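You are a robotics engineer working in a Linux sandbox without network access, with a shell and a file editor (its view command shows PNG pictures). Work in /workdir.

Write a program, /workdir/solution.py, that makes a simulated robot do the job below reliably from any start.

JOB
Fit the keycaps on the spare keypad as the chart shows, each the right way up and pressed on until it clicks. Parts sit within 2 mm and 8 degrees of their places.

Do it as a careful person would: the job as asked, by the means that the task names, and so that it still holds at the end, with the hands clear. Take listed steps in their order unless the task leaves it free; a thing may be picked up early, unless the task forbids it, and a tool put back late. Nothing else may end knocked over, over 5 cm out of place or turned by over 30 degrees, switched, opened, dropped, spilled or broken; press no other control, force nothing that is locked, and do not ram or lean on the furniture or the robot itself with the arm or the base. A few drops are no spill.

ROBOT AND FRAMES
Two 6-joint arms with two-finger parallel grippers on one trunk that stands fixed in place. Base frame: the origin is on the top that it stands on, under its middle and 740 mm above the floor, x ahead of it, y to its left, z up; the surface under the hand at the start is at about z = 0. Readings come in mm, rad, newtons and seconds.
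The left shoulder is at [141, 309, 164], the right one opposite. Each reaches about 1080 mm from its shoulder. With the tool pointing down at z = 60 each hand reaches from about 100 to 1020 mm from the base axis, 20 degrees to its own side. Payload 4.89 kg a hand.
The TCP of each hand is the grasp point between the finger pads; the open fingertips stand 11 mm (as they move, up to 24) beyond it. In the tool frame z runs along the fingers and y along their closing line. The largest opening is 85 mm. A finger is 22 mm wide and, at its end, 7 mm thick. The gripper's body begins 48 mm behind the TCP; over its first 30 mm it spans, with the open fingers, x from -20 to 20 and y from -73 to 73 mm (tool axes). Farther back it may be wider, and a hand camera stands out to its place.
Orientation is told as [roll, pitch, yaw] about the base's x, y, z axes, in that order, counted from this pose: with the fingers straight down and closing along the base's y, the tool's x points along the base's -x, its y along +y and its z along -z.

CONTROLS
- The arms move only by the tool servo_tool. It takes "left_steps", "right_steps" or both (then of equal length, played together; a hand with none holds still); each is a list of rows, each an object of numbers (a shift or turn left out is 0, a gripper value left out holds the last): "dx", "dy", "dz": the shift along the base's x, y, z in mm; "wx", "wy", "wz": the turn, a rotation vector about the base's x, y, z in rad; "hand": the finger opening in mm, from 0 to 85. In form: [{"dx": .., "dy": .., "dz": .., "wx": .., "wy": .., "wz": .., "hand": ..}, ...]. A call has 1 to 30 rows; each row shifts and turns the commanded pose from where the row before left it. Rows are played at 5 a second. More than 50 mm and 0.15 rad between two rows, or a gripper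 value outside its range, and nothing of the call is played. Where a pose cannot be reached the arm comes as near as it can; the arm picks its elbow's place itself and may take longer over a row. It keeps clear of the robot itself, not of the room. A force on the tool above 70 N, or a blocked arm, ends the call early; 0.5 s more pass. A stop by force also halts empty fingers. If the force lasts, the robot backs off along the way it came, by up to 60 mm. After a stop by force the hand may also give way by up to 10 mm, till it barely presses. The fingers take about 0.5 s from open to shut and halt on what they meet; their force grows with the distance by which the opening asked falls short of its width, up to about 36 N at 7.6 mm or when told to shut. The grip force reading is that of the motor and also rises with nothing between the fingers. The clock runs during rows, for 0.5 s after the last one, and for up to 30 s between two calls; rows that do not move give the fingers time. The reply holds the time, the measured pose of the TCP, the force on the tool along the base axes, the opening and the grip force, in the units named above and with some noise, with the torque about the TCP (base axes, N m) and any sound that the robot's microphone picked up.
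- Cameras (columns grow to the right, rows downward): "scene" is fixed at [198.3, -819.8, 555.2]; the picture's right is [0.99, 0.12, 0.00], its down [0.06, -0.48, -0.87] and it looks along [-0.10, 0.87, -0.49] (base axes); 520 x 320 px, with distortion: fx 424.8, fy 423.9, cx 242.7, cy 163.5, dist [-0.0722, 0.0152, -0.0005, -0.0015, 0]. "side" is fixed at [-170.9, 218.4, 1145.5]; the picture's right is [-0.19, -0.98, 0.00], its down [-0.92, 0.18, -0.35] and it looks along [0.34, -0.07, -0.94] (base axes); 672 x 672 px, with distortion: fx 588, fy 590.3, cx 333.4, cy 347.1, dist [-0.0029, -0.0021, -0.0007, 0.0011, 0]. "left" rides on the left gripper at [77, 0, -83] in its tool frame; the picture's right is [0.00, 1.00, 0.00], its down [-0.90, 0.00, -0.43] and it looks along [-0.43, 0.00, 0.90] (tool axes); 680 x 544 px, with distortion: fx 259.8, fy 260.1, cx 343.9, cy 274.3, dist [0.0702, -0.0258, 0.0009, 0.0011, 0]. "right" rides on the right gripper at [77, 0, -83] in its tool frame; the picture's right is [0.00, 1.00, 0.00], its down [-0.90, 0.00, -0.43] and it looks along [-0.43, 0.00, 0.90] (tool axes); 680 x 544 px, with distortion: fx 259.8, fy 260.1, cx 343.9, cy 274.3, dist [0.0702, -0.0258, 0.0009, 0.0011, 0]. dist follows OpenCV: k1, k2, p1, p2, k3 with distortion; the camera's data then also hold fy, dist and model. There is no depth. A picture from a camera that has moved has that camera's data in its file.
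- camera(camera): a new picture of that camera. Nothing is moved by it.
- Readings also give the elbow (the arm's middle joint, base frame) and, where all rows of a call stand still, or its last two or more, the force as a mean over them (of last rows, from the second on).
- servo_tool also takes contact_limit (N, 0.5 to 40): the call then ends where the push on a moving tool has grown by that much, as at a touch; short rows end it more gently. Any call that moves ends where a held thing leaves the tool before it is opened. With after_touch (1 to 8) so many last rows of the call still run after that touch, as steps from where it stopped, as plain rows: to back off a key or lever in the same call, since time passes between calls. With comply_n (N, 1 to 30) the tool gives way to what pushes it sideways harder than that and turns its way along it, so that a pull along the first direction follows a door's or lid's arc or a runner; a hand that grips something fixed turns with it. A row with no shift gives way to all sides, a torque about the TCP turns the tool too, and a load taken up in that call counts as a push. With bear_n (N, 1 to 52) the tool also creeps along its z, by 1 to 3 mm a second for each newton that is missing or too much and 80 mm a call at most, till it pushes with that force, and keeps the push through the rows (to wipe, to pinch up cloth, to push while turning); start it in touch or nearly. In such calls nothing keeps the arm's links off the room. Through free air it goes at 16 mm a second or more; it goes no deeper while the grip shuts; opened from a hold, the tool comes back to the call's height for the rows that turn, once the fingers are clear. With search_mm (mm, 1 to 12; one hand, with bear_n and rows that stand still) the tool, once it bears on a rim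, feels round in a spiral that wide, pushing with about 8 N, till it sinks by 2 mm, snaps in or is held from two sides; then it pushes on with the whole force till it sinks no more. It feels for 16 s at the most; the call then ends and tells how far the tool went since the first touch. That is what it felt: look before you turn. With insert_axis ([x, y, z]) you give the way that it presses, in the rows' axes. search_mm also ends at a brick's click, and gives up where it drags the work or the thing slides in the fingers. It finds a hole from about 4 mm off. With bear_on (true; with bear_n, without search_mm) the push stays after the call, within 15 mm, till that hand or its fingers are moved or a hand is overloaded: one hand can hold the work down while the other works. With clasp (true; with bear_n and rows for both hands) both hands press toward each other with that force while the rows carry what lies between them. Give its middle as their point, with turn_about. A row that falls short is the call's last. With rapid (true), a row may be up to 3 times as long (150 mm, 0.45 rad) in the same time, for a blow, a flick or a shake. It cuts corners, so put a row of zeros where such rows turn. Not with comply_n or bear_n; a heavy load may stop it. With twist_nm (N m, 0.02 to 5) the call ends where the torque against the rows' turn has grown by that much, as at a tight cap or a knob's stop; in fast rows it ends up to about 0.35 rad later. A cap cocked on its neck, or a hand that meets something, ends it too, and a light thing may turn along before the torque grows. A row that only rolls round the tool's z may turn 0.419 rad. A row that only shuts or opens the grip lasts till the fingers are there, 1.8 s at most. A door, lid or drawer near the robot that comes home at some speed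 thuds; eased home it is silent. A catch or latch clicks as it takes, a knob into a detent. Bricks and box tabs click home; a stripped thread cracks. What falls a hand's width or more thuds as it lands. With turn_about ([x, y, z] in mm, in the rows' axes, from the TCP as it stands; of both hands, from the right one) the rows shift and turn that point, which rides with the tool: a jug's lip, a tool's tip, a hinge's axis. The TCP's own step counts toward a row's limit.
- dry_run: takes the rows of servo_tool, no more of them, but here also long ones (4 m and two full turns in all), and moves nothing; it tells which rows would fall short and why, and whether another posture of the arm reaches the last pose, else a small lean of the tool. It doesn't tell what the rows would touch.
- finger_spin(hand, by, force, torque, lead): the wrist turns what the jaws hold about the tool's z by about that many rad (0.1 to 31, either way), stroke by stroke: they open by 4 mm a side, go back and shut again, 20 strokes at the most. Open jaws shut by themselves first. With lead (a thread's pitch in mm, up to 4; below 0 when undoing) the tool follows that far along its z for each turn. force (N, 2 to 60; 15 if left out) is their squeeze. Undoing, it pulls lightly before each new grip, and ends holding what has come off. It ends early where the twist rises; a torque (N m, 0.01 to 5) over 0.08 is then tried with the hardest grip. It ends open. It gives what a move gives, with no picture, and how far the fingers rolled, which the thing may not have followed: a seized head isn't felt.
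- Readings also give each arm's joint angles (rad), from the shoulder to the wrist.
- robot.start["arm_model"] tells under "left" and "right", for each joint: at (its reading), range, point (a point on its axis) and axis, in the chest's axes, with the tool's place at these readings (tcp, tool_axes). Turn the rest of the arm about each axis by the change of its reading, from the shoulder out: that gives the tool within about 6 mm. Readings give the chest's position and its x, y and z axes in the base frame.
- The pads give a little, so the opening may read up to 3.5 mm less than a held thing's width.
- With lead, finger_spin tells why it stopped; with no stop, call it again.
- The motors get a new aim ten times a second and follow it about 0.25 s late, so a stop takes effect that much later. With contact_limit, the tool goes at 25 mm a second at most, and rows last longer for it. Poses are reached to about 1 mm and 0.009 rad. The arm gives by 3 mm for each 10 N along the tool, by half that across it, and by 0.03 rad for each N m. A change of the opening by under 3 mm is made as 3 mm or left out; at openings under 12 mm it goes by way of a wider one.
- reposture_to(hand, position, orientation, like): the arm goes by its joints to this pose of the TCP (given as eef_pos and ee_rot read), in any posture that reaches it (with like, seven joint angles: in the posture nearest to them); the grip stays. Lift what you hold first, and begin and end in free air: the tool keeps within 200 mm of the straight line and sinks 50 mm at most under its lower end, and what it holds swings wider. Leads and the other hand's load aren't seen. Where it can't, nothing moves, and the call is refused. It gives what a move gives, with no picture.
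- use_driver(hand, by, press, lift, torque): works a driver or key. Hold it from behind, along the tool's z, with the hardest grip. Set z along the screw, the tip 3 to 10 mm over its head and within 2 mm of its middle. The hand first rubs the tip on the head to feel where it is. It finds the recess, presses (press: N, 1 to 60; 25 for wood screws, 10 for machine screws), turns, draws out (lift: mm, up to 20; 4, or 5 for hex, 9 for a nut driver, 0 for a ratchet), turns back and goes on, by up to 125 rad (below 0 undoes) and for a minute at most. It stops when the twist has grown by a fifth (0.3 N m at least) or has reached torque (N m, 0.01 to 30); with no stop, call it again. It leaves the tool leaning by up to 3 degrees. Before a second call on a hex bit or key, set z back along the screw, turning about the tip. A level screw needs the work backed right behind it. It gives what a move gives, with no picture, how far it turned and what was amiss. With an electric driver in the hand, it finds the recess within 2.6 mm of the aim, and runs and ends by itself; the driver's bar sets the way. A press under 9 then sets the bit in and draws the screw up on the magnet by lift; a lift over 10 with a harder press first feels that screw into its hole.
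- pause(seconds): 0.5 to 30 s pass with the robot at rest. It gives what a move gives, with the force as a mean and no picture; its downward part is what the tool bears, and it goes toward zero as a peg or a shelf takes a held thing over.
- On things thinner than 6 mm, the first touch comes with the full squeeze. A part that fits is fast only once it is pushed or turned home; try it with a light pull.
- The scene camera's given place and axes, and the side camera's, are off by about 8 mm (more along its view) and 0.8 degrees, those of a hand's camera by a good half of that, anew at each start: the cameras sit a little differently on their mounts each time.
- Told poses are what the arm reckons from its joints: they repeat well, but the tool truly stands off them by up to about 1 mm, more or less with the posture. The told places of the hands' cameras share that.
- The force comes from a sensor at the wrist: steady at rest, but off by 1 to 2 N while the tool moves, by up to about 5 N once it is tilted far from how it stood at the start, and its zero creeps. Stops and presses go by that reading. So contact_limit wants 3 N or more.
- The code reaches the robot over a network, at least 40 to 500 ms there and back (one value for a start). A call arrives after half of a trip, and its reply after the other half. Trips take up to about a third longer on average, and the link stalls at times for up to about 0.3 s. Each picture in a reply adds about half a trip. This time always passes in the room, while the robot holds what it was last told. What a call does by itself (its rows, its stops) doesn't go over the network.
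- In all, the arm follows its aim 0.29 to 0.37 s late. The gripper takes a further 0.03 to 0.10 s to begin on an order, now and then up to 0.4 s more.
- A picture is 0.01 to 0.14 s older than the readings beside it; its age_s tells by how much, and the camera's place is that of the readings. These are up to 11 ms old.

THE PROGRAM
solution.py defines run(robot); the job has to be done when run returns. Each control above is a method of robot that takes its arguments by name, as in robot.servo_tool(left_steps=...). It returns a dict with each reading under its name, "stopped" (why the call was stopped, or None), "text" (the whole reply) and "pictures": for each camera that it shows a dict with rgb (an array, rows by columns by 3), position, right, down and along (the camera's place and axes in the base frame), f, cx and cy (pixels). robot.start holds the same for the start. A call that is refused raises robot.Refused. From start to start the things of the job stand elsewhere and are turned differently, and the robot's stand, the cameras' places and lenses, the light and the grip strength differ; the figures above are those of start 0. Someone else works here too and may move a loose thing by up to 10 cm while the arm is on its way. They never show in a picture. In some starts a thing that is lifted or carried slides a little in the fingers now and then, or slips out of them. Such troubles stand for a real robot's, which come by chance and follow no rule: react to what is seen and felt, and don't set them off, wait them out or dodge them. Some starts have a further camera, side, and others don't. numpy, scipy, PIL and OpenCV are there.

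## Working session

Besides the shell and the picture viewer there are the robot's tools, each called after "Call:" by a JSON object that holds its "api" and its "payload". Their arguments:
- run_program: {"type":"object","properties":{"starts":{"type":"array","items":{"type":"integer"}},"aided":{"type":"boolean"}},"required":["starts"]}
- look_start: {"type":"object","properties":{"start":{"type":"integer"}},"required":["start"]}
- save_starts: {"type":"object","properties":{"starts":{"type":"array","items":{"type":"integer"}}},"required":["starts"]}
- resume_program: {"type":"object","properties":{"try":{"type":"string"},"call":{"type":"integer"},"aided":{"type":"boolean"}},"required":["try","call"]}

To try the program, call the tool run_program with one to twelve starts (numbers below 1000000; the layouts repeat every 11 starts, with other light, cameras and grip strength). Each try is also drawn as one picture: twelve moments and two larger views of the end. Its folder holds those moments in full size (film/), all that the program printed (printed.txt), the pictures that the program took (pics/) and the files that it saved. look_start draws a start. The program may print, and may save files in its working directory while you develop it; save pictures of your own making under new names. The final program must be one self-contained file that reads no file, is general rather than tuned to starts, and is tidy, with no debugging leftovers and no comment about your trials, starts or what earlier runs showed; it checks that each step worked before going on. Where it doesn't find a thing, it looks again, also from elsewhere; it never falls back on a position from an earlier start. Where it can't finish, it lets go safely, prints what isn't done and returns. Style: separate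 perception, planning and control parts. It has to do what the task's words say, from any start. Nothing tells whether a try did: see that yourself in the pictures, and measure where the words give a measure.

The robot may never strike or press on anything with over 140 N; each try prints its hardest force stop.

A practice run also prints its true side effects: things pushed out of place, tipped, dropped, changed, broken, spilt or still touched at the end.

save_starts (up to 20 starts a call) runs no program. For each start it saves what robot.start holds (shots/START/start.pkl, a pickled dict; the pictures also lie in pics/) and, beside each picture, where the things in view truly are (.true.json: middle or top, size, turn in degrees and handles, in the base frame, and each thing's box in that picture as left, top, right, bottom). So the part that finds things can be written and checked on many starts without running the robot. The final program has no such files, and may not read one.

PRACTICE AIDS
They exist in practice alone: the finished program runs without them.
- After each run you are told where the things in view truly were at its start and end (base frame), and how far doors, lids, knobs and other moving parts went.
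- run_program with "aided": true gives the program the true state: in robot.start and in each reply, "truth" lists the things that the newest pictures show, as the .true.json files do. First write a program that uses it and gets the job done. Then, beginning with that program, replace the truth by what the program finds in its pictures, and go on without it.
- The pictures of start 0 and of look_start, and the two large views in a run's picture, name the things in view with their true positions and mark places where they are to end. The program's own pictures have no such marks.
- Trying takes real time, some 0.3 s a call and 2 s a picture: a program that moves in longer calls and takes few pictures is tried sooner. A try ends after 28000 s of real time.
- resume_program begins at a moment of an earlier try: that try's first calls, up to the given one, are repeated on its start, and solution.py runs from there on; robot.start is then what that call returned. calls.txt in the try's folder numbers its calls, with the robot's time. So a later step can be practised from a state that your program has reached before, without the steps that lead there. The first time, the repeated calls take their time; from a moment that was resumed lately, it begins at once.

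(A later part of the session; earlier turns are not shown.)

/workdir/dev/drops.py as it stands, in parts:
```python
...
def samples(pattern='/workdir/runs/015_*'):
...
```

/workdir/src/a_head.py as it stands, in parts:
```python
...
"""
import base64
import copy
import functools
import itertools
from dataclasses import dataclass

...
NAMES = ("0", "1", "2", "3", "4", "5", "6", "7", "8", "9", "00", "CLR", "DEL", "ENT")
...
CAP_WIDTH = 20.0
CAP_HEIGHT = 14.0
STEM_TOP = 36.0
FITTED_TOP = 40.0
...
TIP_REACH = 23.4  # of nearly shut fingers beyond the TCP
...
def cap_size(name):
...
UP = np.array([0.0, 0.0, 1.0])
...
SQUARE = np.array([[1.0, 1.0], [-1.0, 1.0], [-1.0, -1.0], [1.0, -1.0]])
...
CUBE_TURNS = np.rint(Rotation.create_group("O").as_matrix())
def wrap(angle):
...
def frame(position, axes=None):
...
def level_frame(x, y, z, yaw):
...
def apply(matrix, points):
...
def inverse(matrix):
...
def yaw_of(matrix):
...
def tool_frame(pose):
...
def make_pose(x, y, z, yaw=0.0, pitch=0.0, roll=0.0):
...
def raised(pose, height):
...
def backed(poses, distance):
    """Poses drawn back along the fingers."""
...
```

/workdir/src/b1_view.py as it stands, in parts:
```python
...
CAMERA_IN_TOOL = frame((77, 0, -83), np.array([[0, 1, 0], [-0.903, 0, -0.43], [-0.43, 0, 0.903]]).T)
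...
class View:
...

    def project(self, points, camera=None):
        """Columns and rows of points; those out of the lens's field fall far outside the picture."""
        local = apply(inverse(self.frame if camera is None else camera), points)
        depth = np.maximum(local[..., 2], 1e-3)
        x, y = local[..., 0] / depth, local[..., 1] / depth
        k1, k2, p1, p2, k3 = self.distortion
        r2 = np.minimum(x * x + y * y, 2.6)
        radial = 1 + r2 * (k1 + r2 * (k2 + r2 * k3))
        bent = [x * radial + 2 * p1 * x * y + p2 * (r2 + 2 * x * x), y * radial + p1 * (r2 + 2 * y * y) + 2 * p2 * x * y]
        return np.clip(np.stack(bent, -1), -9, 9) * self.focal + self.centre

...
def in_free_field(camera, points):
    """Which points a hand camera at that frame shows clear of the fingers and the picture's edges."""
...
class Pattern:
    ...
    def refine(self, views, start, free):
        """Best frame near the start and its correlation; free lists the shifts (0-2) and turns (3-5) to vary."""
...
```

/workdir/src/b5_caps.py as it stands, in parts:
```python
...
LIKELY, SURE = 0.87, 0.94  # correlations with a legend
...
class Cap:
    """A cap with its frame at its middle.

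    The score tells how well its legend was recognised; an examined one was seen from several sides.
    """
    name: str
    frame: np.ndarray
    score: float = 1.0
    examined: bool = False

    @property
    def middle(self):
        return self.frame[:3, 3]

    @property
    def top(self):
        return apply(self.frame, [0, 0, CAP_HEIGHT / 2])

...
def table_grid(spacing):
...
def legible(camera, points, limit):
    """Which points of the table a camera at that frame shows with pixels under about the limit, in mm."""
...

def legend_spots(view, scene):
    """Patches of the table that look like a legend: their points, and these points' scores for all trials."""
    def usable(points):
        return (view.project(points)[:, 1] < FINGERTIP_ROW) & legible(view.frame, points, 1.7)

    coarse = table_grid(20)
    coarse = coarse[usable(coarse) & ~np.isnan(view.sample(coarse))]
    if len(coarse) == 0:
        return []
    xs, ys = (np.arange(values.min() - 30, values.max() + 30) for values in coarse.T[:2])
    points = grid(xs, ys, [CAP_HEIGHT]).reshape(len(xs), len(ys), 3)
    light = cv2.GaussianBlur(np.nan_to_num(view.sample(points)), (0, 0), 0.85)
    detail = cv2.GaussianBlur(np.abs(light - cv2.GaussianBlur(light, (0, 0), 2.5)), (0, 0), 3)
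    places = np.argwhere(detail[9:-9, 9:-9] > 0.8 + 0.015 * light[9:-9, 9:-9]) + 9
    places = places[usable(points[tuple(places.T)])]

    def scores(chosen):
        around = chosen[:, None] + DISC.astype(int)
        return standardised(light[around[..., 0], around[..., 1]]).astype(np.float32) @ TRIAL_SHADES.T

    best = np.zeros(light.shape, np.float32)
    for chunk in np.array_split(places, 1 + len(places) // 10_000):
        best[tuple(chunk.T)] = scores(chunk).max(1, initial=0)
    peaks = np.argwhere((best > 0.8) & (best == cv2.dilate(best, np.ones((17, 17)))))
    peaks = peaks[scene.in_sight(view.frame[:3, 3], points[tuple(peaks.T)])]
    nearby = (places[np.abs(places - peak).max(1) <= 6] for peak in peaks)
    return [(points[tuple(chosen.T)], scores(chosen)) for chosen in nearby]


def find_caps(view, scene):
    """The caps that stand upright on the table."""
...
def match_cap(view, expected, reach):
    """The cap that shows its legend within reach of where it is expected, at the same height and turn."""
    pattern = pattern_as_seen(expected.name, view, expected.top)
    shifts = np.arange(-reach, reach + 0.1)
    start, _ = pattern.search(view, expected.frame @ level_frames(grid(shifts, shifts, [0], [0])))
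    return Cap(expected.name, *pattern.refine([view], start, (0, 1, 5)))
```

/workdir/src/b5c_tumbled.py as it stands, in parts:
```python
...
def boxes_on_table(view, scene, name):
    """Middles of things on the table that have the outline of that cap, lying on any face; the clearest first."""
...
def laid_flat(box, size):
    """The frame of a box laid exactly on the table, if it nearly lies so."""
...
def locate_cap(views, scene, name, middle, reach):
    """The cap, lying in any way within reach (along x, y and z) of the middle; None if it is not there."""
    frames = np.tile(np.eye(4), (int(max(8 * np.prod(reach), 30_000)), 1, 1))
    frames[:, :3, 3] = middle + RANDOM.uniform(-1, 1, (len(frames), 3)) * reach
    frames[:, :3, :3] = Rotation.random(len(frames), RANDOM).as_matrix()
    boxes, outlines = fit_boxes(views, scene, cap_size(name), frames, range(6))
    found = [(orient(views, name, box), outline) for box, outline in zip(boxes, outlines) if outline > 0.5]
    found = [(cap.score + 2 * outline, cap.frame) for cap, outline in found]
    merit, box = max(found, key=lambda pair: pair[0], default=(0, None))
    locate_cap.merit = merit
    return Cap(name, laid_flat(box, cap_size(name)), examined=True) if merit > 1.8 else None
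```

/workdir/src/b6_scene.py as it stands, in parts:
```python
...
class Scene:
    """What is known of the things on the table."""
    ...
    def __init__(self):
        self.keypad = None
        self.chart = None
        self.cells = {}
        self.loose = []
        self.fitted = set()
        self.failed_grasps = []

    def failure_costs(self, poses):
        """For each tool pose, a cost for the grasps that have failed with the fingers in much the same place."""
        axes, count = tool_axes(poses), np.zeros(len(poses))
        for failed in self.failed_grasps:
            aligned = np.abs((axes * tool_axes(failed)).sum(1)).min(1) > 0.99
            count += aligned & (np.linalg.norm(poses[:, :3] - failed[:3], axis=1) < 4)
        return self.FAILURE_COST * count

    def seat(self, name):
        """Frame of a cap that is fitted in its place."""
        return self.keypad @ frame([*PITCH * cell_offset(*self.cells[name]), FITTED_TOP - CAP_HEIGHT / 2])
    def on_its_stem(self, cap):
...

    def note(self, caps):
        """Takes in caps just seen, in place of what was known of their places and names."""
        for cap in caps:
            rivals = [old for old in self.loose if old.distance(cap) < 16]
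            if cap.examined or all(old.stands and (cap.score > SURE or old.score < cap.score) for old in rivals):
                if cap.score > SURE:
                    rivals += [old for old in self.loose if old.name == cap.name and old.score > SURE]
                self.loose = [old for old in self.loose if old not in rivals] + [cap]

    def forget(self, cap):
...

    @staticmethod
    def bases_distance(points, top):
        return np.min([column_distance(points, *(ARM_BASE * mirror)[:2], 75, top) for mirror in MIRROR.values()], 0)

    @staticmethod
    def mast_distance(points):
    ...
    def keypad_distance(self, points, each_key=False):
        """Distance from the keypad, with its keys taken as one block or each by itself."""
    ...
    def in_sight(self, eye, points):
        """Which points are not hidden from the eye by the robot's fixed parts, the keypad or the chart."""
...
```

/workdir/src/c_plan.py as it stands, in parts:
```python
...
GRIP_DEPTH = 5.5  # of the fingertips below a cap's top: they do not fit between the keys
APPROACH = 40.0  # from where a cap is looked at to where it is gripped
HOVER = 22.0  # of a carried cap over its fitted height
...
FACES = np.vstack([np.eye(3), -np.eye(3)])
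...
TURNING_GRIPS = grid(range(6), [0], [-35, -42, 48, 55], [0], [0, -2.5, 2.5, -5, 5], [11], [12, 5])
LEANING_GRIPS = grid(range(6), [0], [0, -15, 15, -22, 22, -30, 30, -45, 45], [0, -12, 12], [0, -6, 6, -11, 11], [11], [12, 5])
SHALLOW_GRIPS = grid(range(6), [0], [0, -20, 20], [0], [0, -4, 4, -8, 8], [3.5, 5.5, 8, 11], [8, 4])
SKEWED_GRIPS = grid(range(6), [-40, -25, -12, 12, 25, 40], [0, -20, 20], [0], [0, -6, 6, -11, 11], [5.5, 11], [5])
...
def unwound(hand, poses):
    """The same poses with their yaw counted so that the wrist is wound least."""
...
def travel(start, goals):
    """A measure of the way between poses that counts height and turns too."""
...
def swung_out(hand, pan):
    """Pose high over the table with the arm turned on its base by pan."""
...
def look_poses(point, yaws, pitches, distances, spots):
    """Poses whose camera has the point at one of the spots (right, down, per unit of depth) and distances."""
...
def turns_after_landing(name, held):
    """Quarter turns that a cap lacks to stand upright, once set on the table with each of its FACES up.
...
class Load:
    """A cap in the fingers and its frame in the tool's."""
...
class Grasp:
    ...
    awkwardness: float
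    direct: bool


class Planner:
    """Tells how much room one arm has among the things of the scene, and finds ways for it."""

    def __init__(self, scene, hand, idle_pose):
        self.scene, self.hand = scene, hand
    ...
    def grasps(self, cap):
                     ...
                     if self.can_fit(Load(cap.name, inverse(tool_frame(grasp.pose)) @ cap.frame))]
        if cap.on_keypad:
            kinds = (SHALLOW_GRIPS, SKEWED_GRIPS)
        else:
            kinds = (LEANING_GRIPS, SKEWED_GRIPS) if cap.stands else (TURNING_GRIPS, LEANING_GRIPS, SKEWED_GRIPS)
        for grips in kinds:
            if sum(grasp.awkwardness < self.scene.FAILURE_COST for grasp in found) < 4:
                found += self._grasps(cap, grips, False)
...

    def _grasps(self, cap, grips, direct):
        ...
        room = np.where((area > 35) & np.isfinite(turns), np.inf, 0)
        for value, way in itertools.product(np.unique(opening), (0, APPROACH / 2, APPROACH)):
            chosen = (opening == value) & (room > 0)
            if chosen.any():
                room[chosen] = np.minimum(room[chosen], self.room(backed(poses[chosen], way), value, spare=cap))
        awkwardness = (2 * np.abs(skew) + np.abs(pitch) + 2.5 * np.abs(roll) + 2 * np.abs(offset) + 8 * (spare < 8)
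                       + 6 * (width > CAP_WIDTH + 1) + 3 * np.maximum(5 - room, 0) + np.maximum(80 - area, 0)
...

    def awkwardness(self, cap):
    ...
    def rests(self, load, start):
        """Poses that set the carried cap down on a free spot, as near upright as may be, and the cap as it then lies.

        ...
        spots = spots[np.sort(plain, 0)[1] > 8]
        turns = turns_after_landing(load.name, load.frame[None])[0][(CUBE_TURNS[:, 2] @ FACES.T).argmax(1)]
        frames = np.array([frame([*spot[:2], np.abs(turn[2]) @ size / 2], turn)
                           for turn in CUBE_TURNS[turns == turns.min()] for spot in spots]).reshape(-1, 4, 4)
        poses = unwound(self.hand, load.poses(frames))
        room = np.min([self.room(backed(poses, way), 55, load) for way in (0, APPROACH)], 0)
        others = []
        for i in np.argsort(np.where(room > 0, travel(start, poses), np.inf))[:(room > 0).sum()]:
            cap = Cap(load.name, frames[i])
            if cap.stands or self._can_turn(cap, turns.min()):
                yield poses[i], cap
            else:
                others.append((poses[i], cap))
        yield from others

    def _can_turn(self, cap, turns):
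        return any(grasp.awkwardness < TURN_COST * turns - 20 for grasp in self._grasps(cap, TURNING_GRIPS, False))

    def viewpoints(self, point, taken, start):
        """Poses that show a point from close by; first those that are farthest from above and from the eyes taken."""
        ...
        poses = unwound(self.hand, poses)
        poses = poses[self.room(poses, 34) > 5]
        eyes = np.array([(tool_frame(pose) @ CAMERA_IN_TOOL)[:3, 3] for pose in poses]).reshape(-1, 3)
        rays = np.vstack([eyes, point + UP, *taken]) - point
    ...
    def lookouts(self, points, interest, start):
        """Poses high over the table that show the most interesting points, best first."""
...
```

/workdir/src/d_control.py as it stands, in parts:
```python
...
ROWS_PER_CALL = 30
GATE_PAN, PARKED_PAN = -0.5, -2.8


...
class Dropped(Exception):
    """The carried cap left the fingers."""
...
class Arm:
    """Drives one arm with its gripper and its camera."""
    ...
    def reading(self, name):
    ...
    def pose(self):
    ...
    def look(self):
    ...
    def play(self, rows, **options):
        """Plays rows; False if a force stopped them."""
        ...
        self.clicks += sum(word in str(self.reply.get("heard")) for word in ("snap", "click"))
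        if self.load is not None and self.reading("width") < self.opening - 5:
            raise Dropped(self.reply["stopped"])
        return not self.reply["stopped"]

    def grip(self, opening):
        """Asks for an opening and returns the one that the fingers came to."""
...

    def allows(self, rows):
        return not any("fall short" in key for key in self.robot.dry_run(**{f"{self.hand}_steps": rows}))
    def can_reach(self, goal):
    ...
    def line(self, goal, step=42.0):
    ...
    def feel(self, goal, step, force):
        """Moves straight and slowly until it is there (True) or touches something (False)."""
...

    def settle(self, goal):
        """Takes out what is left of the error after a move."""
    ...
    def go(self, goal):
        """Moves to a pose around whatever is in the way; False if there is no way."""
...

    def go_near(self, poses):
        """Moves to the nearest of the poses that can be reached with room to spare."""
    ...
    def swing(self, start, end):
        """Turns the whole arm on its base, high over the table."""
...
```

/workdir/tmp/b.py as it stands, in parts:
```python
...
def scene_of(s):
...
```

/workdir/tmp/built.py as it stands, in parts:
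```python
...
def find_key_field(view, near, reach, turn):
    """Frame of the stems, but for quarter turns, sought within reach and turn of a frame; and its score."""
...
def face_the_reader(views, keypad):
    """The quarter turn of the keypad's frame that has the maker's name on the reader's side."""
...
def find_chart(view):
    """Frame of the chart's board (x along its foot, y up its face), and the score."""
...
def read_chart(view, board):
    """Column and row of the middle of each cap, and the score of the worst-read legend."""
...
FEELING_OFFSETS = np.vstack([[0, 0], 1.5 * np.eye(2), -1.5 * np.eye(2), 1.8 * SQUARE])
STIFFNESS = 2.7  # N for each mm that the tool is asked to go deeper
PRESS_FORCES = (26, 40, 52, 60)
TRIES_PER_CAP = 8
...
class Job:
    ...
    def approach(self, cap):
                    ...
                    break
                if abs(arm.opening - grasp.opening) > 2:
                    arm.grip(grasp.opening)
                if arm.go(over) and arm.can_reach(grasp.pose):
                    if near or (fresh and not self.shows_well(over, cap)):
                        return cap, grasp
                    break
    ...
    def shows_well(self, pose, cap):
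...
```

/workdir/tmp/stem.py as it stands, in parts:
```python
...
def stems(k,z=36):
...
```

```bash
cd /workdir; mkdir -p bak/src015 && cp src/*.py bak/src015/ && python - <<'EOF'
import re
def sub(path, old, new, count=1):
    s = open(path).read()
    assert s.count(old) >= 1, (path, old)
    open(path, "w").write(s.replace(old, new, count))

# ---- head
sub("src/a_head.py", "import base64\nimport copy\n", "import base64\nimport collections\nimport contextlib\nimport copy\n")

# ---- caps
sub("src/b5_caps.py", '''    """A cap with its frame at its middle.

    The score tells how well its legend was recognised; an examined one was seen from several sides.
    """
    name: str
    frame: np.ndarray
    score: float = 1.0
    examined: bool = False
''', '''    """A cap with its frame at its middle; the score tells how well its legend was recognised."""
    name: str
    frame: np.ndarray
    score: float = 1.0
''')
sub("src/b5_caps.py", '''def legend_spots(view, scene):''', '''def shows_well(pose, cap, scene):
    """Whether the camera of a hand at that pose has a close and free sight of the legend of a standing cap."""
    camera = tool_frame(pose) @ CAMERA_IN_TOOL
    corners = apply(cap.frame, np.column_stack([SQUARE * 12, np.full(4, CAP_HEIGHT / 2)]))
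    return in_free_field(camera, cap.top) and legible(camera, cap.top, 0.95) and scene.in_sight(camera[:3, 3], corners).all()


def legend_spots(view, scene):''')
sub("src/b5c_tumbled.py", '''    locate_cap.merit = merit
    return Cap(name, laid_flat(box, cap_size(name)), examined=True) if merit > 1.8 else None''',
'''    return Cap(name, laid_flat(box, cap_size(name))) if merit > 1.8 else None''')

# ---- scene
sub("src/b6_scene.py", '''        self.fitted = set()
        self.failed_grasps = []
''', '''        self.fitted = set()
        self.upset = set()  # names of caps that may not stand upright
        self.last_places = {}
        self.failed_grasps = []

    @property
    def missing(self):
        return set(NAMES) - self.fitted

    @property
    def unseen(self):
        return self.missing - {cap.name for cap in self.loose}
''')
s = open("src/b6_scene.py").read()
a, b = s.index("    def note(self, caps):"), s.index("    @staticmethod\n    def bases_distance")
s = s[:a] + '''    def seat_is_free(self, name):
        """Whether no other cap lies on the keypad where the fingers need room to fit this one."""
        return not any(cap.on_keypad and cap.name != name and np.linalg.norm(cap.middle - self.seat(name)[:3, 3]) < 60
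                       for cap in self.loose)

    def put(self, cap):
        """Takes in a cap, in place of what was known of its place and its name."""
        self.loose = [old for old in self.loose
                      if old.distance(cap) > 16 and not (old.name == cap.name and min(old.score, cap.score) > SURE)] + [cap]

    def note(self, caps):
        """Takes in those of the caps seen in one picture that no better knowledge speaks against."""
        for cap in caps:
            rivals = [old for old in self.loose if old.distance(cap) < 16]
            if cap.name in self.missing or cap.score < SURE:
                if all(old.stands and cap.score > min(old.score, SURE) for old in rivals):
                    self.put(cap)

    def forget(self, cap):
        if cap in self.loose:
            self.loose.remove(cap)
            self.last_places[cap.name] = cap.middle

    def lose(self, name, place):
        """Notes that a cap lies in some way near a place."""
        self.fitted.discard(name)
        self.upset.add(name)
        self.last_places[name] = place

''' + s[b:]
open("src/b6_scene.py", "w").write(s)

# ---- planner
sub("src/c_plan.py", '''        if cap.on_keypad:
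            kinds = (SHALLOW_GRIPS, SKEWED_GRIPS)
        else:
            kinds = (LEANING_GRIPS, SKEWED_GRIPS) if cap.stands else (TURNING_GRIPS, LEANING_GRIPS, SKEWED_GRIPS)
        for grips in kinds:
''', '''            usual = LEANING_GRIPS
        else:
            usual = SHALLOW_GRIPS if cap.on_keypad else np.vstack([TURNING_GRIPS, LEANING_GRIPS])
        for grips in (usual, SKEWED_GRIPS):
''')
s = open("src/c_plan.py").read()
a, b = s.index("        turns = turns_after_landing(load.name, load.frame[None])"), s.index("    def _can_turn")
s = s[:a] + '''        turns = turns_after_landing(load.name, load.frame[None])[0][(CUBE_TURNS[:, 2] @ FACES.T).argmax(1)]
        for lacking in np.unique(turns[np.isfinite(turns)]):
            frames = np.array([frame([*spot[:2], np.abs(turn[2]) @ size / 2], turn)
                               for turn in CUBE_TURNS[turns == lacking] for spot in spots])
            poses = unwound(self.hand, load.poses(frames))
            room = np.min([self.room(backed(poses, way), 55, load) for way in (0, APPROACH)], 0)
            dead_ends = []
            for i in np.argsort(np.where(room > 0, travel(start, poses), np.inf))[:(room > 0).sum()]:
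                cap = Cap(load.name, frames[i])
                if cap.stands or self._can_turn(cap, lacking):
                    yield poses[i], cap
                else:
                    dead_ends.append((poses[i], cap))
            yield from dead_ends

''' + s[b:]
open("src/c_plan.py", "w").write(s)
sub("src/c_plan.py", "        poses = poses[self.room(poses, 34) > 5]\n", "        poses = poses[(self.room(poses, 34) > 5) & (poses[:, 2] > point[2] + 58)]\n")

# ---- control
sub("src/d_control.py", '''        if self.load is not None and self.reading("width") < self.opening - 5:
            raise Dropped(self.reply["stopped"])
''', '''        if self.load is not None and (self.reading("width") < CAP_HEIGHT - 5 or "left the tool" in str(self.reply["stopped"])):
            raise Dropped(f"{self.load.name} slipped out of the fingers")
''')
sub("src/d_control.py", '''    def allows(self, rows):''', '''    def release(self, spare):
        self.load = None
        self.grip(self.opening + spare)

    def allows(self, rows):''')
sub("src/d_control.py", '''    def go_near(self, poses):''', '''    def rise(self):
        """Lifts the hand away from the work, if there is room for it."""
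        goal = raised(self.pose, 50)
        return self.planner.room(goal, self.opening, self.load)[0] > 0 and self.go(goal)

    def go_near(self, poses):''')
EOF
cat > src/e_job.py <<'EOF'


# =============================================================================
# The job
# =============================================================================

CALIBRATION_VIEWS = (  # quarter turns, pitch, distance and spot in the picture
    (0, 0.0, 190, (0.0, -0.3)), (1, 0.0, 130, (0.25, -0.2)), (1, -0.3, 150, (-0.3, -0.5)),
    (2, 0.0, 190, (-0.5, -0.2)), (3, 0.0, 130, (-0.2, -0.4)), (3, 0.35, 170, (0.4, -0.2)),
)
NEARBY, WHOLE_KEYPAD = (15, 15, 6), (85, 85, 12)  # reaches of a search along x, y and z
FEELING_OFFSETS = np.vstack([[0, 0], 1.5 * np.eye(2), -1.5 * np.eye(2), 1.8 * SQUARE])
PRESS_FORCES = (26, 40, 52, 60)
STIFFNESS = 2.7  # N for each mm that the tool is asked to go deeper
SHIFTS, TRIES_PER_SHIFT, BUMPS = 6, 7, 3


class Failure(Exception):
    """The job cannot go on."""


class Job:
    """The arms work in shifts: one fits caps while the other stands turned away from the table."""

    def __init__(self, robot):
        self.scene = Scene()
        self.arm, self.idle = (Arm(robot, hand, self.scene) for hand in ("right", "left"))
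        self.bumps = 0

    def run(self):
        self.make_room()
        chart_view = self.study_chart()
        key_field = self.find_keypad()
        self.calibrate(key_field)
        chart_view.remount(self.arm.mount)
        self.scene.chart, _ = find_chart(chart_view)
        self.survey()
        for shift in range(SHIFTS):
            self.change_arms()
            if self.arm.keypad is None:
                self.calibrate(key_field)
            self.work(choosy=shift == 0)
            if not self.scene.missing and self.inspect():
                return

    def leave(self):
        """Lowers whatever is still held until it rests, lets go, and takes the hand away."""
        arm = self.arm
        if arm.load is not None:
            with contextlib.suppress(Dropped):
                arm.feel(raised(arm.pose, -arm.pose[2]), 4, 5)
            arm.release(6)
        arm.rise()

    # ---- Setting up ----

    def make_room(self):
        for arm in (self.arm, self.idle):
            arm.line(raised(arm.pose, swung_out(arm.hand, 0)[2] - arm.pose[2]))
            arm.grip(32)
        if not self.idle.swing(min(GATE_PAN, self.idle.reading("joint angles")[0]), PARKED_PAN):
            raise Failure(f"the {self.idle.hand} arm cannot be turned away")

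    def change_arms(self):
        if not (self.arm.go(swung_out(self.arm.hand, GATE_PAN)) and self.arm.swing(GATE_PAN, PARKED_PAN)):
            raise Failure(f"the {self.arm.hand} arm cannot be turned away")
        self.arm, self.idle = self.idle, self.arm
        if not self.arm.swing(PARKED_PAN, GATE_PAN):
            raise Failure(f"the {self.arm.hand} arm cannot be brought in")
        if self.arm.keypad is not None:
            self.scene.keypad = self.arm.keypad

    def study_chart(self):
        """Finds and reads the chart; returns the view that showed it."""
        for x, y in ((230, -30), (180, -180), (180, 140), (150, 0)):
            if self.arm.go(make_pose(x, y, 350, pitch=-0.7)):
                view = self.arm.look()
                board, score = find_chart(view)
                cells, worst = read_chart(view, board)
                if score > 0.8 and worst > 0.7:
                    self.scene.chart, self.scene.cells = board, cells
                    return view
        raise Failure("the chart cannot be read")

    def find_keypad(self):
        """Rough frame of the key field, but for quarter turns."""
        for y in (0, 200, -200):
            if self.arm.go_near(look_poses([180, y, 30], [-0.5, 0, 0.5, np.pi], [0], [300], [(0, -0.3)])):
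                field, score = find_key_field(self.arm.look(), level_frame(180, y, 0, 0), 160, np.pi / 4)
                if score > 0.9:
                    return level_frame(*field[:2, 3], 0, yaw_of(field))
        raise Failure("the keypad was not found")

    def calibrate(self, key_field):
        """Finds the keypad and the camera's true mount together, from several looks at the bare stems."""
        arm, views = self.arm, []
        for farther in (1.0, 1.25):
            for quarter, pitch, distance, spot in CALIBRATION_VIEWS:
                yaws = quarter * np.pi / 2 + np.array([-0.4, 0, 0.4])
                if arm.go_near(look_poses(key_field[:3, 3] + STEM_TOP * UP, yaws, [pitch], [distance * farther], [spot])):
                    views.append(arm.look())
            keypad, arm.mount, misfit = calibrate(views, key_field)
            if misfit < 0.6:
                for view in views:
                    view.remount(arm.mount)
                arm.keypad = self.scene.keypad = face_the_reader(views, keypad)
                return
        raise Failure("the keypad cannot be measured")

    # ---- Finding caps ----

    def look_around(self, place, spread, looks):
        """Yields views of the table from above, first of that around a place, and notes the standing caps in them."""
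        arm, points = self.arm, table_grid(25)
        points = points[self.scene.in_sight(np.array([150, 0, 600.0]), points)]
        interest = 1 / (1 + (np.linalg.norm(points[:, :2] - place[:2], axis=1) / spread) ** 4)
        for _ in range(looks):
            if any(arm.go(pose) for pose in arm.planner.lookouts(points, interest, arm.pose)[:4]):
                view = arm.look()
                self.scene.note(find_caps(view, self.scene))
                shown = in_free_field(view.frame, points) & legible(view.frame, points, 1.2)
                interest[shown & self.scene.in_sight(view.frame[:3, 3], points)] *= 0.05
                yield view

    def survey(self):
        """Looks over the table until every missing cap is known."""
        for _ in self.look_around(self.scene.keypad[:3, 3], 350, 6):
            if not self.scene.unseen:
                return

    def seek(self, names):
        for name in sorted(names & set(self.scene.last_places)):
            place = self.scene.last_places[name]
            searches = [self.search_table, self.search_keypad]
            if name in self.scene.upset and self.scene.keypad_distance(place * [1, 1, 0]) < 10:
                searches.reverse()
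            for search in searches:
                if name in self.scene.unseen:
                    search(name)
        if names & self.scene.unseen - set(self.scene.last_places):
            self.survey()

    def search_table(self, name):
        """Looks for a cap that has left its place, and examines whatever has its outline."""
        checked = []
        for spread, looks in ((90, 3), (300, 6)):
            for view in self.look_around(self.scene.last_places[name], spread, looks):
                if name not in self.scene.unseen:
                    return
                for middle in boxes_on_table(view, self.scene, name)[:2]:
                    if all(np.linalg.norm(middle - other) > 12 for other in checked):
                        checked.append(middle)
                        if self.examine(Cap(name, frame(middle)), NEARBY):
                            return

    def search_keypad(self, name):
        self.examine(Cap(name, self.scene.keypad @ frame([-8, -6, STEM_TOP + 2])), WHOLE_KEYPAD)

    def examine(self, guess, reach):
        """Looks from several sides to learn how a cap lies; None if it is not found within reach of the guess."""
        arm, views = self.arm, []
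        for looks in (4, 2):
            for _ in range(looks):
                eyes = [view.frame[:3, 3] for view in views]
                if any(arm.go(pose) for pose in arm.planner.viewpoints(guess.middle, eyes, arm.pose)[:4]):
                    views.append(arm.look())
            if len(views) < 2:
                return None
            self.scene.forget(guess)
            cap = locate_cap(views, self.scene, guess.name, guess.middle, reach)
            if cap is not None:
                self.scene.put(cap)
                (self.scene.upset.discard if cap.stands else self.scene.upset.add)(cap.name)
                return cap
        return None

    def look_closely(self, cap):
        """The cap that stands where this one was; None if there is none, or no good view of it."""
        arm = self.arm
        if not shows_well(arm.pose, cap, self.scene):
            spots = [(0, -0.05), (-0.5, -0.3), (0.5, -0.3)]
            poses = look_poses(cap.top, np.arange(12) * np.pi / 6, [-0.3, 0, 0.3, 0.6], [140, 190], spots)
            if not arm.go_near(poses[[shows_well(pose, cap, self.scene) for pose in poses]]):
                return None
        caps = find_caps(arm.look(), self.scene)
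        self.scene.forget(cap)
        self.scene.note(caps)
        return next((seen for seen in self.scene.loose if seen.distance(cap) < 16 and seen.stands), None)

    # ---- Moving caps ----

    def work(self, choosy):
        """Fits the caps that this arm can take; a choosy arm leaves those that suit the other one better."""
        tries, hidden = collections.Counter(), set()
        while self.scene.missing:
            try:
                if self.arm.load is not None:
                    self.set_down()
                self.seek(self.scene.unseen - hidden)
                hidden = self.scene.unseen
                cap = self.next_cap(choosy, tries)
                if cap is None:
                    return
                tries[cap.name] += 1
                self.handle(cap)
            except Dropped:
                self.scene.lose(self.arm.load.name, self.arm.pose[:3])
                self.arm.load = None
                self.arm.rise()
                self.arm.grip(32)
            except Blocked:
                self.bumps += 1
                if self.bumps == BUMPS:
                    raise
                self.arm.rise()

    def next_cap(self, choosy, tries):
        """A cap that lies on the keypad, or else the one that is easiest to take."""
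        scene = self.scene
        waiting = [cap for cap in scene.loose if tries[cap.name] < TRIES_PER_SHIFT
                   and (cap.on_keypad or scene.seat_is_free(cap.name))]
        waiting.sort(key=lambda cap: (not cap.on_keypad, tries[cap.name], np.linalg.norm(cap.middle - scene.keypad[:3, 3])))
        least, easiest = np.inf, None
        for cap in waiting:
            own = 0 if scene.on_its_stem(cap) else self.arm.planner.awkwardness(cap)
            if own < (np.inf if cap.on_keypad else 10):
                return cap
            if own < least and not (choosy and own > self.idle.planner.awkwardness(cap)):
                least, easiest = own, cap
        return easiest

    def handle(self, cap):
        """Brings a cap one step on: home on its stem, or into the fingers to be set down in a better way."""
        if cap.name in self.scene.upset:
            cap = self.examine(cap, NEARBY)
        if cap is None:
            return
        if self.scene.on_its_stem(cap):
            self.press_loose(cap)
            return
        cap, grasp = self.approach(cap) if cap.stands else (cap, self.move_over(self.ranked_grasps(cap)))
        if grasp is not None and self.take(cap, grasp) and grasp.direct and cap.score > SURE:
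            self.fit()

    def ranked_grasps(self, cap):
        return sorted(self.arm.planner.grasps(cap), key=lambda grasp: grasp.awkwardness + travel(self.arm.pose, grasp.over) / 25)

    def move_over(self, grasps):
        """Brings the open hand into place for the first of the grasps that can be reached, and returns it."""
        arm = self.arm
        for grasp in grasps[:10]:
            if arm.go(grasp.over) and arm.can_reach(grasp.pose):
                if abs(arm.opening - grasp.opening) > 1.5:
                    arm.grip(grasp.opening)
                return grasp
        return None

    def approach(self, cap):
        """Moves over a standing cap, finding it anew from close by; returns it and the grasp, or None for either."""
        grasps = self.ranked_grasps(cap)
        if grasps and shows_well(grasps[0].over, cap, self.scene):
            self.move_over(grasps)
        for _ in range(3):
            cap = self.look_closely(cap)
            seen_from = self.arm.pose
            grasp = cap and self.move_over(self.ranked_grasps(cap))
            if grasp is None or travel(seen_from, grasp.over) < 25 or not shows_well(grasp.over, cap, self.scene):
                break
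        return cap, grasp

    def take(self, cap, grasp):
        """Grips and lifts the cap; False if the fingers met something on their way or did not find it between them."""
        arm = self.arm
        if arm.feel(grasp.pose, 4, 6):
            arm.settle(grasp.pose)
            held = inverse(tool_frame(arm.pose)) @ cap.frame
            held[1, 3] = 0
            width = arm.grip(0)
            if (CAP_WIDTH if grasp.direct else CAP_HEIGHT) - 3.5 < width < grasp.width + 3.5:
                self.scene.forget(cap)
                arm.load = Load(cap.name, held)
                arm.line(raised(grasp.pose, 50) if grasp.direct or cap.on_keypad else grasp.over, 25)
                return True
            arm.grip(grasp.opening)
        self.scene.failed_grasps.append(grasp.pose)
        self.scene.upset.add(cap.name)
        arm.line(grasp.over, 25)
        return False

    def set_down(self):
        """Puts the carried cap on a free spot, from which it can be taken anew."""
        arm = self.arm
        for rest, cap in itertools.islice(arm.planner.rests(arm.load, arm.pose), 12):
            if arm.go(backed(rest, APPROACH)) and arm.can_reach(rest):
                if arm.feel(raised(rest, 10), 4, 5):
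                    arm.feel(raised(rest, -2.5), 1.5, 4)
                arm.release(10)
                self.scene.put(cap)
                arm.line(backed(rest, APPROACH), 25)
                return
        raise Failure("there is no place to put a cap down")

    # ---- Fitting ----

    def over_seat(self, height):
        """Pose that holds the carried cap at a height over its fitted place."""
        load = self.arm.load
        goal = frame([0, 0, height]) @ self.scene.seat(load.name)
        return unwound(self.arm.hand, load.poses(goal[None]))[0] * [1, 1, 1, 0, 0, 1]

    def fit(self):
        """Puts the carried cap on its stem and presses it home; it stays in the fingers if it does not go on."""
        arm, name = self.arm, self.arm.load.name
        if arm.go(self.over_seat(HOVER)) and self.check_hold() and self.insert():
            arm.release(6)
            arm.line(raised(arm.pose, 14), 15)
            self.press(name)

    def check_hold(self):
        """Looks at the carried cap; False if it has slid in the fingers."""
        load, view, tool = self.arm.load, self.arm.look(), tool_frame(self.arm.pose)
        seen = match_cap(view, Cap(load.name, tool @ load.frame), 4)
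        shift = (inverse(tool) @ seen.frame - load.frame)[:3, 3]
        if seen.score < 0.7 or np.abs(shift).max() > 1.5:
            return False
        load.frame[0, 3] += shift[0] / 2
        return True

    def insert(self):
        """Lowers the carried cap gently, a little to one side or another if need be, until its stem enters it."""
        arm, on_top = self.arm, STEM_TOP + CAP_HEIGHT - FITTED_TOP
        for offset in FEELING_OFFSETS:
            aside = np.r_[offset, 0, 0, 0, 0]
            arm.line(self.over_seat(on_top + 2) + aside, 10)
            arm.settle(self.over_seat(on_top + 2) + aside)
            free = arm.feel(self.over_seat(GRIP_DEPTH + 1) + aside, 1, 4)
            if free or arm.pose[2] < self.over_seat(on_top - 2)[2]:
                return True
        arm.line(self.over_seat(HOVER), 10)
        return False

    def press_loose(self, cap):
        """Presses home a cap that was found sitting on its own stem."""
        poses = np.array([make_pose(*cap.top + (TIP_REACH + 15) * UP, yaw) for yaw in np.arange(8) * np.pi / 4])
        if self.arm.go_near(poses):
            self.scene.forget(cap)
            self.press(cap.name)

    def press(self, name):
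        """Presses on a cap with the shut fingers, harder and harder, until it clicks or feels as low as a fitted one."""
        arm, seat = self.arm, self.scene.seat(name)[:3, 3]
        home = make_pose(*seat[:2], FITTED_TOP + TIP_REACH, arm.pose[5])
        self.scene.lose(name, seat)
        arm.grip(0)
        clicks = arm.clicks
        touched = not arm.feel(raised(home, -2), 1.5, 4)
        height = arm.pose[2] - home[2]
        if touched and height < 4:
            for force in PRESS_FORCES:
                arm.push(force)
                if arm.clicks > clicks:
                    break
            if arm.clicks > clicks or height < 0.7:
                self.scene.fitted.add(name)
                self.scene.upset.discard(name)
        arm.line(raised(home, 40), 15)

    def inspect(self):
        """Looks at the keypad, and takes a cap for lost unless its legend shows in its place."""
        arm, doubtful, eyes = self.arm, set(NAMES), []
        middle = self.scene.keypad[:3, 3] + FITTED_TOP * UP
        for yaw in (0, np.pi, np.pi / 2, -np.pi / 2):
            poses = look_poses(middle, arm.pose[5] + yaw + np.array([-0.5, 0, 0.5]), [0, 0.2], [150], [(0, -0.35)])
            if doubtful and arm.go_near(poses):
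                view = arm.look()
                doubtful = {name for name in doubtful if not sits_at(view, Cap(name, self.scene.seat(name)))}
        for name in doubtful:
            self.scene.lose(name, self.scene.seat(name)[:3, 3])
        return not doubtful


def run(robot):
    job = Job(robot)
    troubles = (Failure, Blocked, Dropped, robot.Refused)
    try:
        job.run()
    except troubles as trouble:
        print(f"Stopped: {trouble}.")
    with contextlib.suppress(*troubles):
        job.leave()
    missing = [name for name in NAMES if name in job.scene.missing]
    print(f"Not fitted: {', '.join(missing)}." if missing else "All keycaps are fitted.")
EOF
python - <<'EOF'
def sub(path, old, new, count=1):
    s = open(path).read()
    assert s.count(old) >= 1, (path, old)
    open(path, "w").write(s.replace(old, new, count))
sub("/workdir/src/e_job.py", "arm, doubtful, eyes = self.arm, set(NAMES), []", "arm, doubtful = self.arm, set(NAMES)")
sub("/workdir/src/e_job.py", "STIFFNESS = 2.7  # N for each mm that the tool is asked to go deeper\n", "")
sub("/workdir/src/d_control.py", "GATE_PAN, PARKED_PAN = -0.5, -2.8\n", "GATE_PAN, PARKED_PAN = -0.5, -2.8  # angles of the arm's base: at the edge of the work area, and turned away\nSTIFFNESS = 2.7  # N for each mm that the tool is asked to go deeper\n")
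sub("/workdir/src/d_control.py", '''    def settle(self, goal):''', '''    def push(self, force):
        """Presses down on what the tool touches with about that force."""
        deeper = (force - self.reading("contact_force")[2]) / STIFFNESS
        self.play([{"dz": -float(deeper) / 4}] * 4 + [{}])

    def settle(self, goal):''')
sub("/workdir/src/b1_view.py", '''    def project(self, points, camera=None):''', '''    def remount(self, mount):
        self.frame = self.told @ mount

    def project(self, points, camera=None):''')
sub("/workdir/src/c_plan.py", '''    direct: bool

''', '''    direct: bool

    @property
    def over(self):
        return backed(self.pose, APPROACH)

''')
sub("/workdir/src/b5_caps.py", '''    return Cap(expected.name, *pattern.refine([view], start, (0, 1, 5)))
''', '''    return Cap(expected.name, *pattern.refine([view], start, (0, 1, 5)))


def sits_at(view, expected):
    """Whether the view shows the cap's legend just where and how it is expected."""
    seen = match_cap(view, expected, 2)
    turn = wrap(yaw_of(seen.frame) - yaw_of(expected.frame))
    return seen.score > LIKELY and seen.distance(expected) < 1.5 and abs(turn) < np.radians(6)
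''')
EOF
cat dev/drop_data.py; cat dev/tr.py; cat tmp/g.py; cat dev/drops.py; cat dev/sol.py
```

```text
def run(robot):
    import pickle
    TN={'zero':'0','one':'1','two':'2','three':'3','four':'4','five':'5','six':'6','seven':'7','eight':'8','nine':'9','double zero':'00','clear':'CLR','delete':'DEL','enter':'ENT'}
    job = Job(robot)
    job.make_room(); job.study_chart(); job.find_keypad(); job.calibrate(); job.study_chart(); job.survey()
    job.change_arms(); job.calibrate()
    arm, scene = job.arm, job.scene
    rng = np.random.default_rng(int(abs(robot.start["pictures"]["left"]["cx"]) * 1000))
    truth = {}
    def shot():
        r = robot.camera(camera=arm.hand)
        for t in r["truth"] if isinstance(r["truth"], list) else r["truth"]["things"]:
            if t["name"].endswith("keycap"):
                truth[TN[t["name"][:-7]]] = t
        return r["pictures"][arm.hand]
    fits = int(rng.integers(0, 7))
    plan = "F" * fits + "KTKTKTTTTT"
    samples = []
    done = set()
    for action in plan:
        try:
            caps = [c for c in scene.loose if c.name not in done and c.score > SURE and any(g.direct for g in arm.planner.grasps(c))]
            if not caps: break
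            cap = caps[rng.integers(len(caps))]
            done.add(cap.name)
            found = job.approach(cap)
            if not found or found[0] is None or not job.take(*found): continue
            name = cap.name
            if action == "F":
                if not job.fit(): job.set_down()
                continue
            for _ in range(60):
                if action == "K":
                    p = scene.keypad[:2, 3] + rng.uniform(-52, 52, 2)
                    goal = make_pose(*p, 80, arm.pose[5] + rng.uniform(-.7, .7) if rng.random() < .5 else np.round(arm.pose[5] / np.pi * 2) * np.pi / 2)
                else:
                    p = rng.uniform((60, -250), (280, 250))
                    if scene.keypad_distance(np.r_[p, 7][None])[0] < 10: continue
                    goal = make_pose(*p, rng.uniform(80, 110), arm.pose[5], rng.choice([0, .6, .8]), rng.choice([0, 0, .3]))
                if scene.caps_distance(np.array([[*p, 20.], [*p, 40.]])).min() > 22 and arm.planner.room(goal, 40, arm.load)[0] > 6 and arm.go(goal): break
            arm.load = None
            v = rng.normal(size=2) * rng.choice([0, 7])
            arm.play([{"dx": v[0], "dy": v[1]}, {"dx": v[0], "dy": v[1], "hand": 60. if cap_size(name).max() > 30 else 36.}, {"dx": v[0], "dy": v[1]}, {}])
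            arm.line(raised(arm.pose, 30)); arm.grip(32)
        except Dropped:
            arm.load = None; arm.grip(32); p = arm.pose[:2]; action = "N"
        job.missing.discard(name)
        truth.pop(name, None)
        pics = []
        aim = np.r_[p, 10]
        if arm.go_near(look_poses(aim, np.arange(12) * np.pi / 6, [0.2], [230], [(0, -0.25)])): pics.append(shot())
        t = truth.get(name)
        if t:
            scene.loose.append(Cap(name, level_frame(*t["centre"], np.radians(t["yaw"]))))
            aim = np.array(t["centre"]) + np.r_[rng.normal(size=2) * 3, 0]
            if aim[2] > 15: aim = scene.keypad[:3, 3] + [0, 0, 38]
        for q in range(4):
            if arm.go_near(look_poses(aim, q * np.pi / 2 + np.pi / 4 + np.array([-.4, 0, .4]), [-0.25, -0.1], [185], [(0, -0.1)])): pics.append(shot())
        t = truth.get(name)
        print(action, name, p.round(), t and (t["centre"], t["yaw"], t["tilt"]))
        samples.append(dict(name=name, action=action, at=p, pics=pics, truth=dict(truth), mount=arm.mount, keypad=scene.keypad, chart=scene.chart, cells=scene.cells,
                            loose=[(c.name, c.frame) for c in scene.loose if c.name != name]))
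        pickle.dump(samples, open("samples.pkl", "wb"))
import sys,re,glob
for run in sorted(glob.glob('/workdir/runs/'+sys.argv[1]+'*')):
    try: L=open(run+'/trace.txt').read().split('\n')
    except: continue
    print('==',run.split('/')[-1], 'takes',sum(l.startswith('take') for l in L),'surveys',sum(l.startswith('survey') for l in L))
    last=''
    for l in L:
        l=l.replace('np.float64','')
        if l.startswith('take'): last=l; continue
        show=False
        if l.startswith('  in hand'):
            v=[float(x) for x in re.findall(r'-?\d+\.?\d*(?:e-?\d+)?',l)]
            show=max(map(abs,v[:3]))>1.0 or abs(v[3])>2.5 or v[4]<0.76
        elif l.startswith('  insert'):
            v=[float(x) for x in re.findall(r'-?\d+\.?\d*',l)]
            show=v[0]!=0 or v[1]!=0 or v[2]<2.5
        elif l.startswith('  press'):
            v=float(l.split()[1]); show=l.count('(')>2 or 'snap' not in l or not 1.0<v<2.6
        elif l.startswith('set down'): show=abs(float(l.split()[-1]))>1.2
        elif l.startswith('inspect'):
            v=[x.split(':')[1].split('/') for x in l.split()[1:]]
            print('  inspect min',min(float(a) for a,b in v),'max',max(float(b) for a,b in v))
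        elif l.startswith('CAL') or l.startswith('survey'): pass
        else: show=bool(l)
        if show:
            if last: print(last[:150]); last=''
            print(l[:230])
import sys; sys.path.insert(0,'/workdir/dev'); sys.path.insert(0,'/workdir/tmp')
from b import *
for s in samples()[int(sys.argv[1])::2]:
    sc=scene_of(s); V=s['views'][1:]
    if len(V)<2: continue
    kp=s['centre'][2]>15
    mid,reach=(sc.keypad[:3,3]+[0,0,38],(85,85,12)) if kp else (s['centre']+[4,-3,3],(12,12,6))
    c=locate_cap(V,sc,s['name'],mid,reach); m=locate_cap.merit
    if c is None: print(s['id'],'NONE',m); continue
    sc.loose.append(c)
    locate_cap(V,sc,s['name'],mid,reach); neg=locate_cap.merit
    out=[]; t=time.time()
    for h in('left','right'):
        P=Planner(sc,h,swung_out('left' if h=='right' else 'right',PARKED_PAN))
        G=P.grasps(c)
        if not G: out.append('-'); continue
        g=min(G,key=lambda g:g.awkwardness)
        load=Load(c.name,inverse(tool_frame(g.pose))@c.frame)
        r=next(P.rests(load,g.pose),None)
        out.append('%d/%d rp %s -> %s'%(g.awkwardness,len(G),np.degrees(g.pose[3:5]).round(),r and (np.degrees(r[0][3:5]).round(),round(r[1].frame[2,2]))))
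    print(s['id'],s['name'],'K' if c.on_keypad else 'T',s['t']['tilt'],int(np.degrees(np.arccos(np.clip(c.frame[2,2],-1,1)))),'err %.1f merit %.2f neg %.2f'%(np.linalg.norm(c.middle-s['centre']),m,neg),' | '.join(out),round(time.time()-t),flush=True)
from sol import *
def samples(pattern='/workdir/runs/015_*'):
    out=[]
    for run in sorted(glob.glob(pattern)):
        for i,s in enumerate(pickle.load(open(run+'/samples.pkl','rb'))):
            t=s['truth'].get(s['name'])
            if not t: continue
            s['t']=t; s['id']=run[-2:]+'.%d'%i; s['centre']=np.array(t['centre'])
            s['views']=[]
            for p in s['pics']:
                v=View(p,s['mount']); v.rgb=p['rgb']; s['views'].append(v)
            out.append(s)
    return out
def crop(v,P,half=40,scale=2):
    u=v.project(np.array(P,float)).astype(int); u=np.clip(u,0,[679,543])
    im=cv2.copyMakeBorder(v.rgb,half,half,half,half,0)[u[1]:u[1]+2*half,u[0]:u[0]+2*half]
    im=(255*(im/255.)**0.7).astype(np.uint8)
    return cv2.resize(im,None,fx=scale,fy=scale,interpolation=cv2.INTER_CUBIC),u-half
import glob,os,sys
sys.path.insert(0,'/workdir/dev')
from u import load,save,json,pickle
_src=''.join(open(f).read() for f in sorted(glob.glob('/workdir/src/*.py')))
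open('/workdir/tmp/built.py','w').write(_src)
sys.path.insert(0,'/workdir/tmp')
from built import *
import built, time
```

```bash
cd /workdir; python - <<'EOF'
def sub(path, old, new, count=1):
    s = open(path).read()
    assert s.count(old) >= 1, (path, old)
    open(path, "w").write(s.replace(old, new, count))
sub("/workdir/src/e_job.py", '''            if arm.go(grasp.over) and arm.can_reach(grasp.pose):
                if abs(arm.opening - grasp.opening) > 1.5:
                    arm.grip(grasp.opening)
                return grasp
''', '''            if abs(arm.opening - grasp.opening) > 2:
                arm.grip(grasp.opening)
            if arm.go(grasp.over) and arm.can_reach(grasp.pose):
                return grasp
''')
sub("/workdir/src/c_plan.py", '''        for value, way in itertools.product(np.unique(opening), (0, APPROACH / 2, APPROACH)):
            chosen = (opening == value) & (room > 0)
            if chosen.any():
                room[chosen] = np.minimum(room[chosen], self.room(backed(poses[chosen], way), value, spare=cap))
''', '''        for way, openings in ((0, opening), (APPROACH / 2, opening), (APPROACH, opening), (0, np.round(width))):
            for value in np.unique(openings[room > 0]):
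                chosen = (openings == value) & (room > 0)
                room[chosen] = np.minimum(room[chosen], self.room(backed(poses[chosen], way), value, spare=cap))
''')
EOF
cat > tmp/g.py <<'EOF'
import sys; sys.path.insert(0,'/workdir/dev'); sys.path.insert(0,'/workdir/tmp')
from b import *
import os
cache='/workdir/tmp/located%s.pkl'%sys.argv[1]
L=pickle.load(open(cache,'rb')) if os.path.exists(cache) else {}
for s in samples()[int(sys.argv[1])::2]:
    sc=scene_of(s); V=s['views'][1:]
    if len(V)<2: continue
    kp=s['centre'][2]>15
    mid,reach=(sc.keypad[:3,3]+[0,0,38],(85,85,12)) if kp else (s['centre']+[4,-3,3],(15,15,6))
    if s['id'] not in L:
        c=locate_cap(V,sc,s['name'],mid,reach); L[s['id']]=c and c.frame; pickle.dump(L,open(cache,'wb'))
    if L[s['id']] is None: print(s['id'],'NONE'); continue
    c=Cap(s['name'],L[s['id']])
    if c.stands: continue
    sc.loose.append(c)
    out=[]; t=time.time()
    for h in('left','right'):
        P=Planner(sc,h,swung_out('left' if h=='right' else 'right',PARKED_PAN))
        cc=c; chain=[]
        for step in range(6):
            G=P.grasps(cc)
            if not G: chain.append('-'); break
            g=min(G,key=lambda g:g.awkwardness)
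            load=Load(c.name,inverse(tool_frame(g.pose))@cc.frame)
            sc.loose.remove(cc)
            r=next(P.rests(load,g.pose),None)
            if r is None: chain.append('norest'); sc.loose.append(cc); break
            cc=r[1]; sc.loose.append(cc)
            chain.append('%d>%d'%(g.awkwardness,round(cc.frame[2,2])))
            if cc.stands: break
        sc.loose.remove(cc); sc.loose.append(c)
        out.append(' '.join(chain))
    print(s['id'],s['name'],'K' if c.on_keypad else 'T',s['t']['tilt'],int(np.degrees(np.arccos(np.clip(c.frame[2,2],-1,1)))),'err %.1f'%(np.linalg.norm(c.middle-s['centre'])),' | '.join(out),round(time.time()-t),flush=True)
EOF
cat tmp/b.py; export OMP_NUM_THREADS=1; python -c "
import sys; sys.path.insert(0,'dev')
import sol" && (timeout 550 python tmp/g.py 0 > tmp/g0.txt 2>&1 & sleep 3; timeout 550 python tmp/g.py 1 > tmp/g1.txt 2>&1; wait; cat tmp/g0.txt tmp/g1.txt)
```

```text
import sys; sys.path.insert(0,'/workdir/dev')
from drops import *
def scene_of(s):
    sc=Scene(); sc.keypad=s['keypad']; sc.chart=s['chart']; sc.cells=s['cells']
    for n,t in s['truth'].items():
        if n==s['name']: continue
        if np.linalg.norm(sc.seat(n)[:3,3]-t['centre'])<2: sc.fitted.add(n)
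        else: sc.loose.append(Cap(n,level_frame(*t['centre'],np.radians(t['yaw']))))
    return sc
if __name__=='__main__':
  for s in samples()[int(sys.argv[1])::2]:
    sc=scene_of(s); t=time.time(); V=s['views'][1:]
    if s['centre'][2]>15: F=locate_cap(V,sc,s['name'],sc.keypad[:3,3]+[0,0,38],(85,85,12)); sus=''
    else:
        b=boxes_on_table(s['views'][0],sc,s['name']); sus=[(int(np.linalg.norm(p-s['centre'])),round(float(x),2)) for p,x in b[:4]]
        F=locate_cap(V,sc,s['name'],s['centre']+[4,-3,3],(12,12,6))
    d=lambda c:float(np.linalg.norm(c.middle-s['centre']).round(1))
    c,o=F[0]; r=resting(c)
    print(s['id'],s['name'],len(V),'tilt',s['t']['tilt'],int(np.degrees(np.arccos(c.frame[2,2]))),'R' if r is not c else '-','yaw',int(np.degrees(wrap(yaw_of(r.frame)-np.radians(s['t']['yaw'])))),'err',d(r),'out %.2f ev %.2f'%(o,c.score),'false',[(d(c),round(float(o),2),round(float(c.score),2)) for c,o in F if d(c)>6][:1],sus,round(time.time()-t),flush=True)
44.0 ENT K 42 43 err 1.6 85>1 | 85>1 1
44.2 0 K 113 110 err 1.2 207>0 112>1 | 207>0 112>1 7
44.4 4 K 0 5 err 0.8 40>1 | 40>1 3
45.0 DEL K 74 73 err 2.2 - | - 1
45.4 0 K 0 2 err 1.1 40>1 | 40>1 3
47.0 ENT K 90 88 err 0.8 195>0 113>1 | 195>0 118>1 7
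47.2 DEL K 140 141 err 0.9 211>0 88>1 | 211>0 88>1 8
47.4 6 K 0 0 err 1.2 40>1 | 40>1 3
51.0 0 K 68 71 err 0.8 217>0 112>1 | 217>0 112>1 7
51.2 00 K 0 5 err 1.2 40>1 | 40>1 3
51.6 ENT T 90 90 err 1.0 112>1 | 112>1 3
52.1 7 T 180 180 err 0.2 231>0 88>1 | 241>0 88>1 7
52.3 0 T 90 90 err 1.0 211>0 112>1 | 190>0 112>1 8
52.5 1 T 180 180 err 0.3 231>0 95>1 | 231>0 88>1 8
53.1 ENT T 180 179 err 1.2 376>-1 262>0 112>1 | 376>-1 262>0 112>1 11
44.1 7 T 180 179 err 1.0 231>0 88>1 | 231>0 88>1 9
44.3 DEL T 90 90 err 1.0 88>1 | 88>1 4
44.5 6 T 90 90 err 0.8 190>0 88>1 | 190>0 98>1 12
45.1 8 T 180 180 err 1.1 231>0 88>1 | 231>0 88>1 9
45.3 4 T 90 90 err 0.2 198>0 88>1 | 198>0 88>1 10
45.5 9 T 90 90 err 1.2 88>1 | 195>0 98>1 7
51.1 9 T 90 90 err 0.5 245>0 88>1 | 256>0 88>1 7
51.5 5 T 90 90 err 0.4 190>0 88>1 | 97>1 7
52.0 5 K 0 3 err 0.4 40>1 | 40>1 3
52.2 CLR K 5 1 err 0.6 74>1 | 74>1 2
52.4 2 T 90 90 err 0.7 190>0 88>1 | 190>0 88>1 8
53.0 7 K 86 86 err 1.7 243>0 88>1 | 243>0 88>1 9
```

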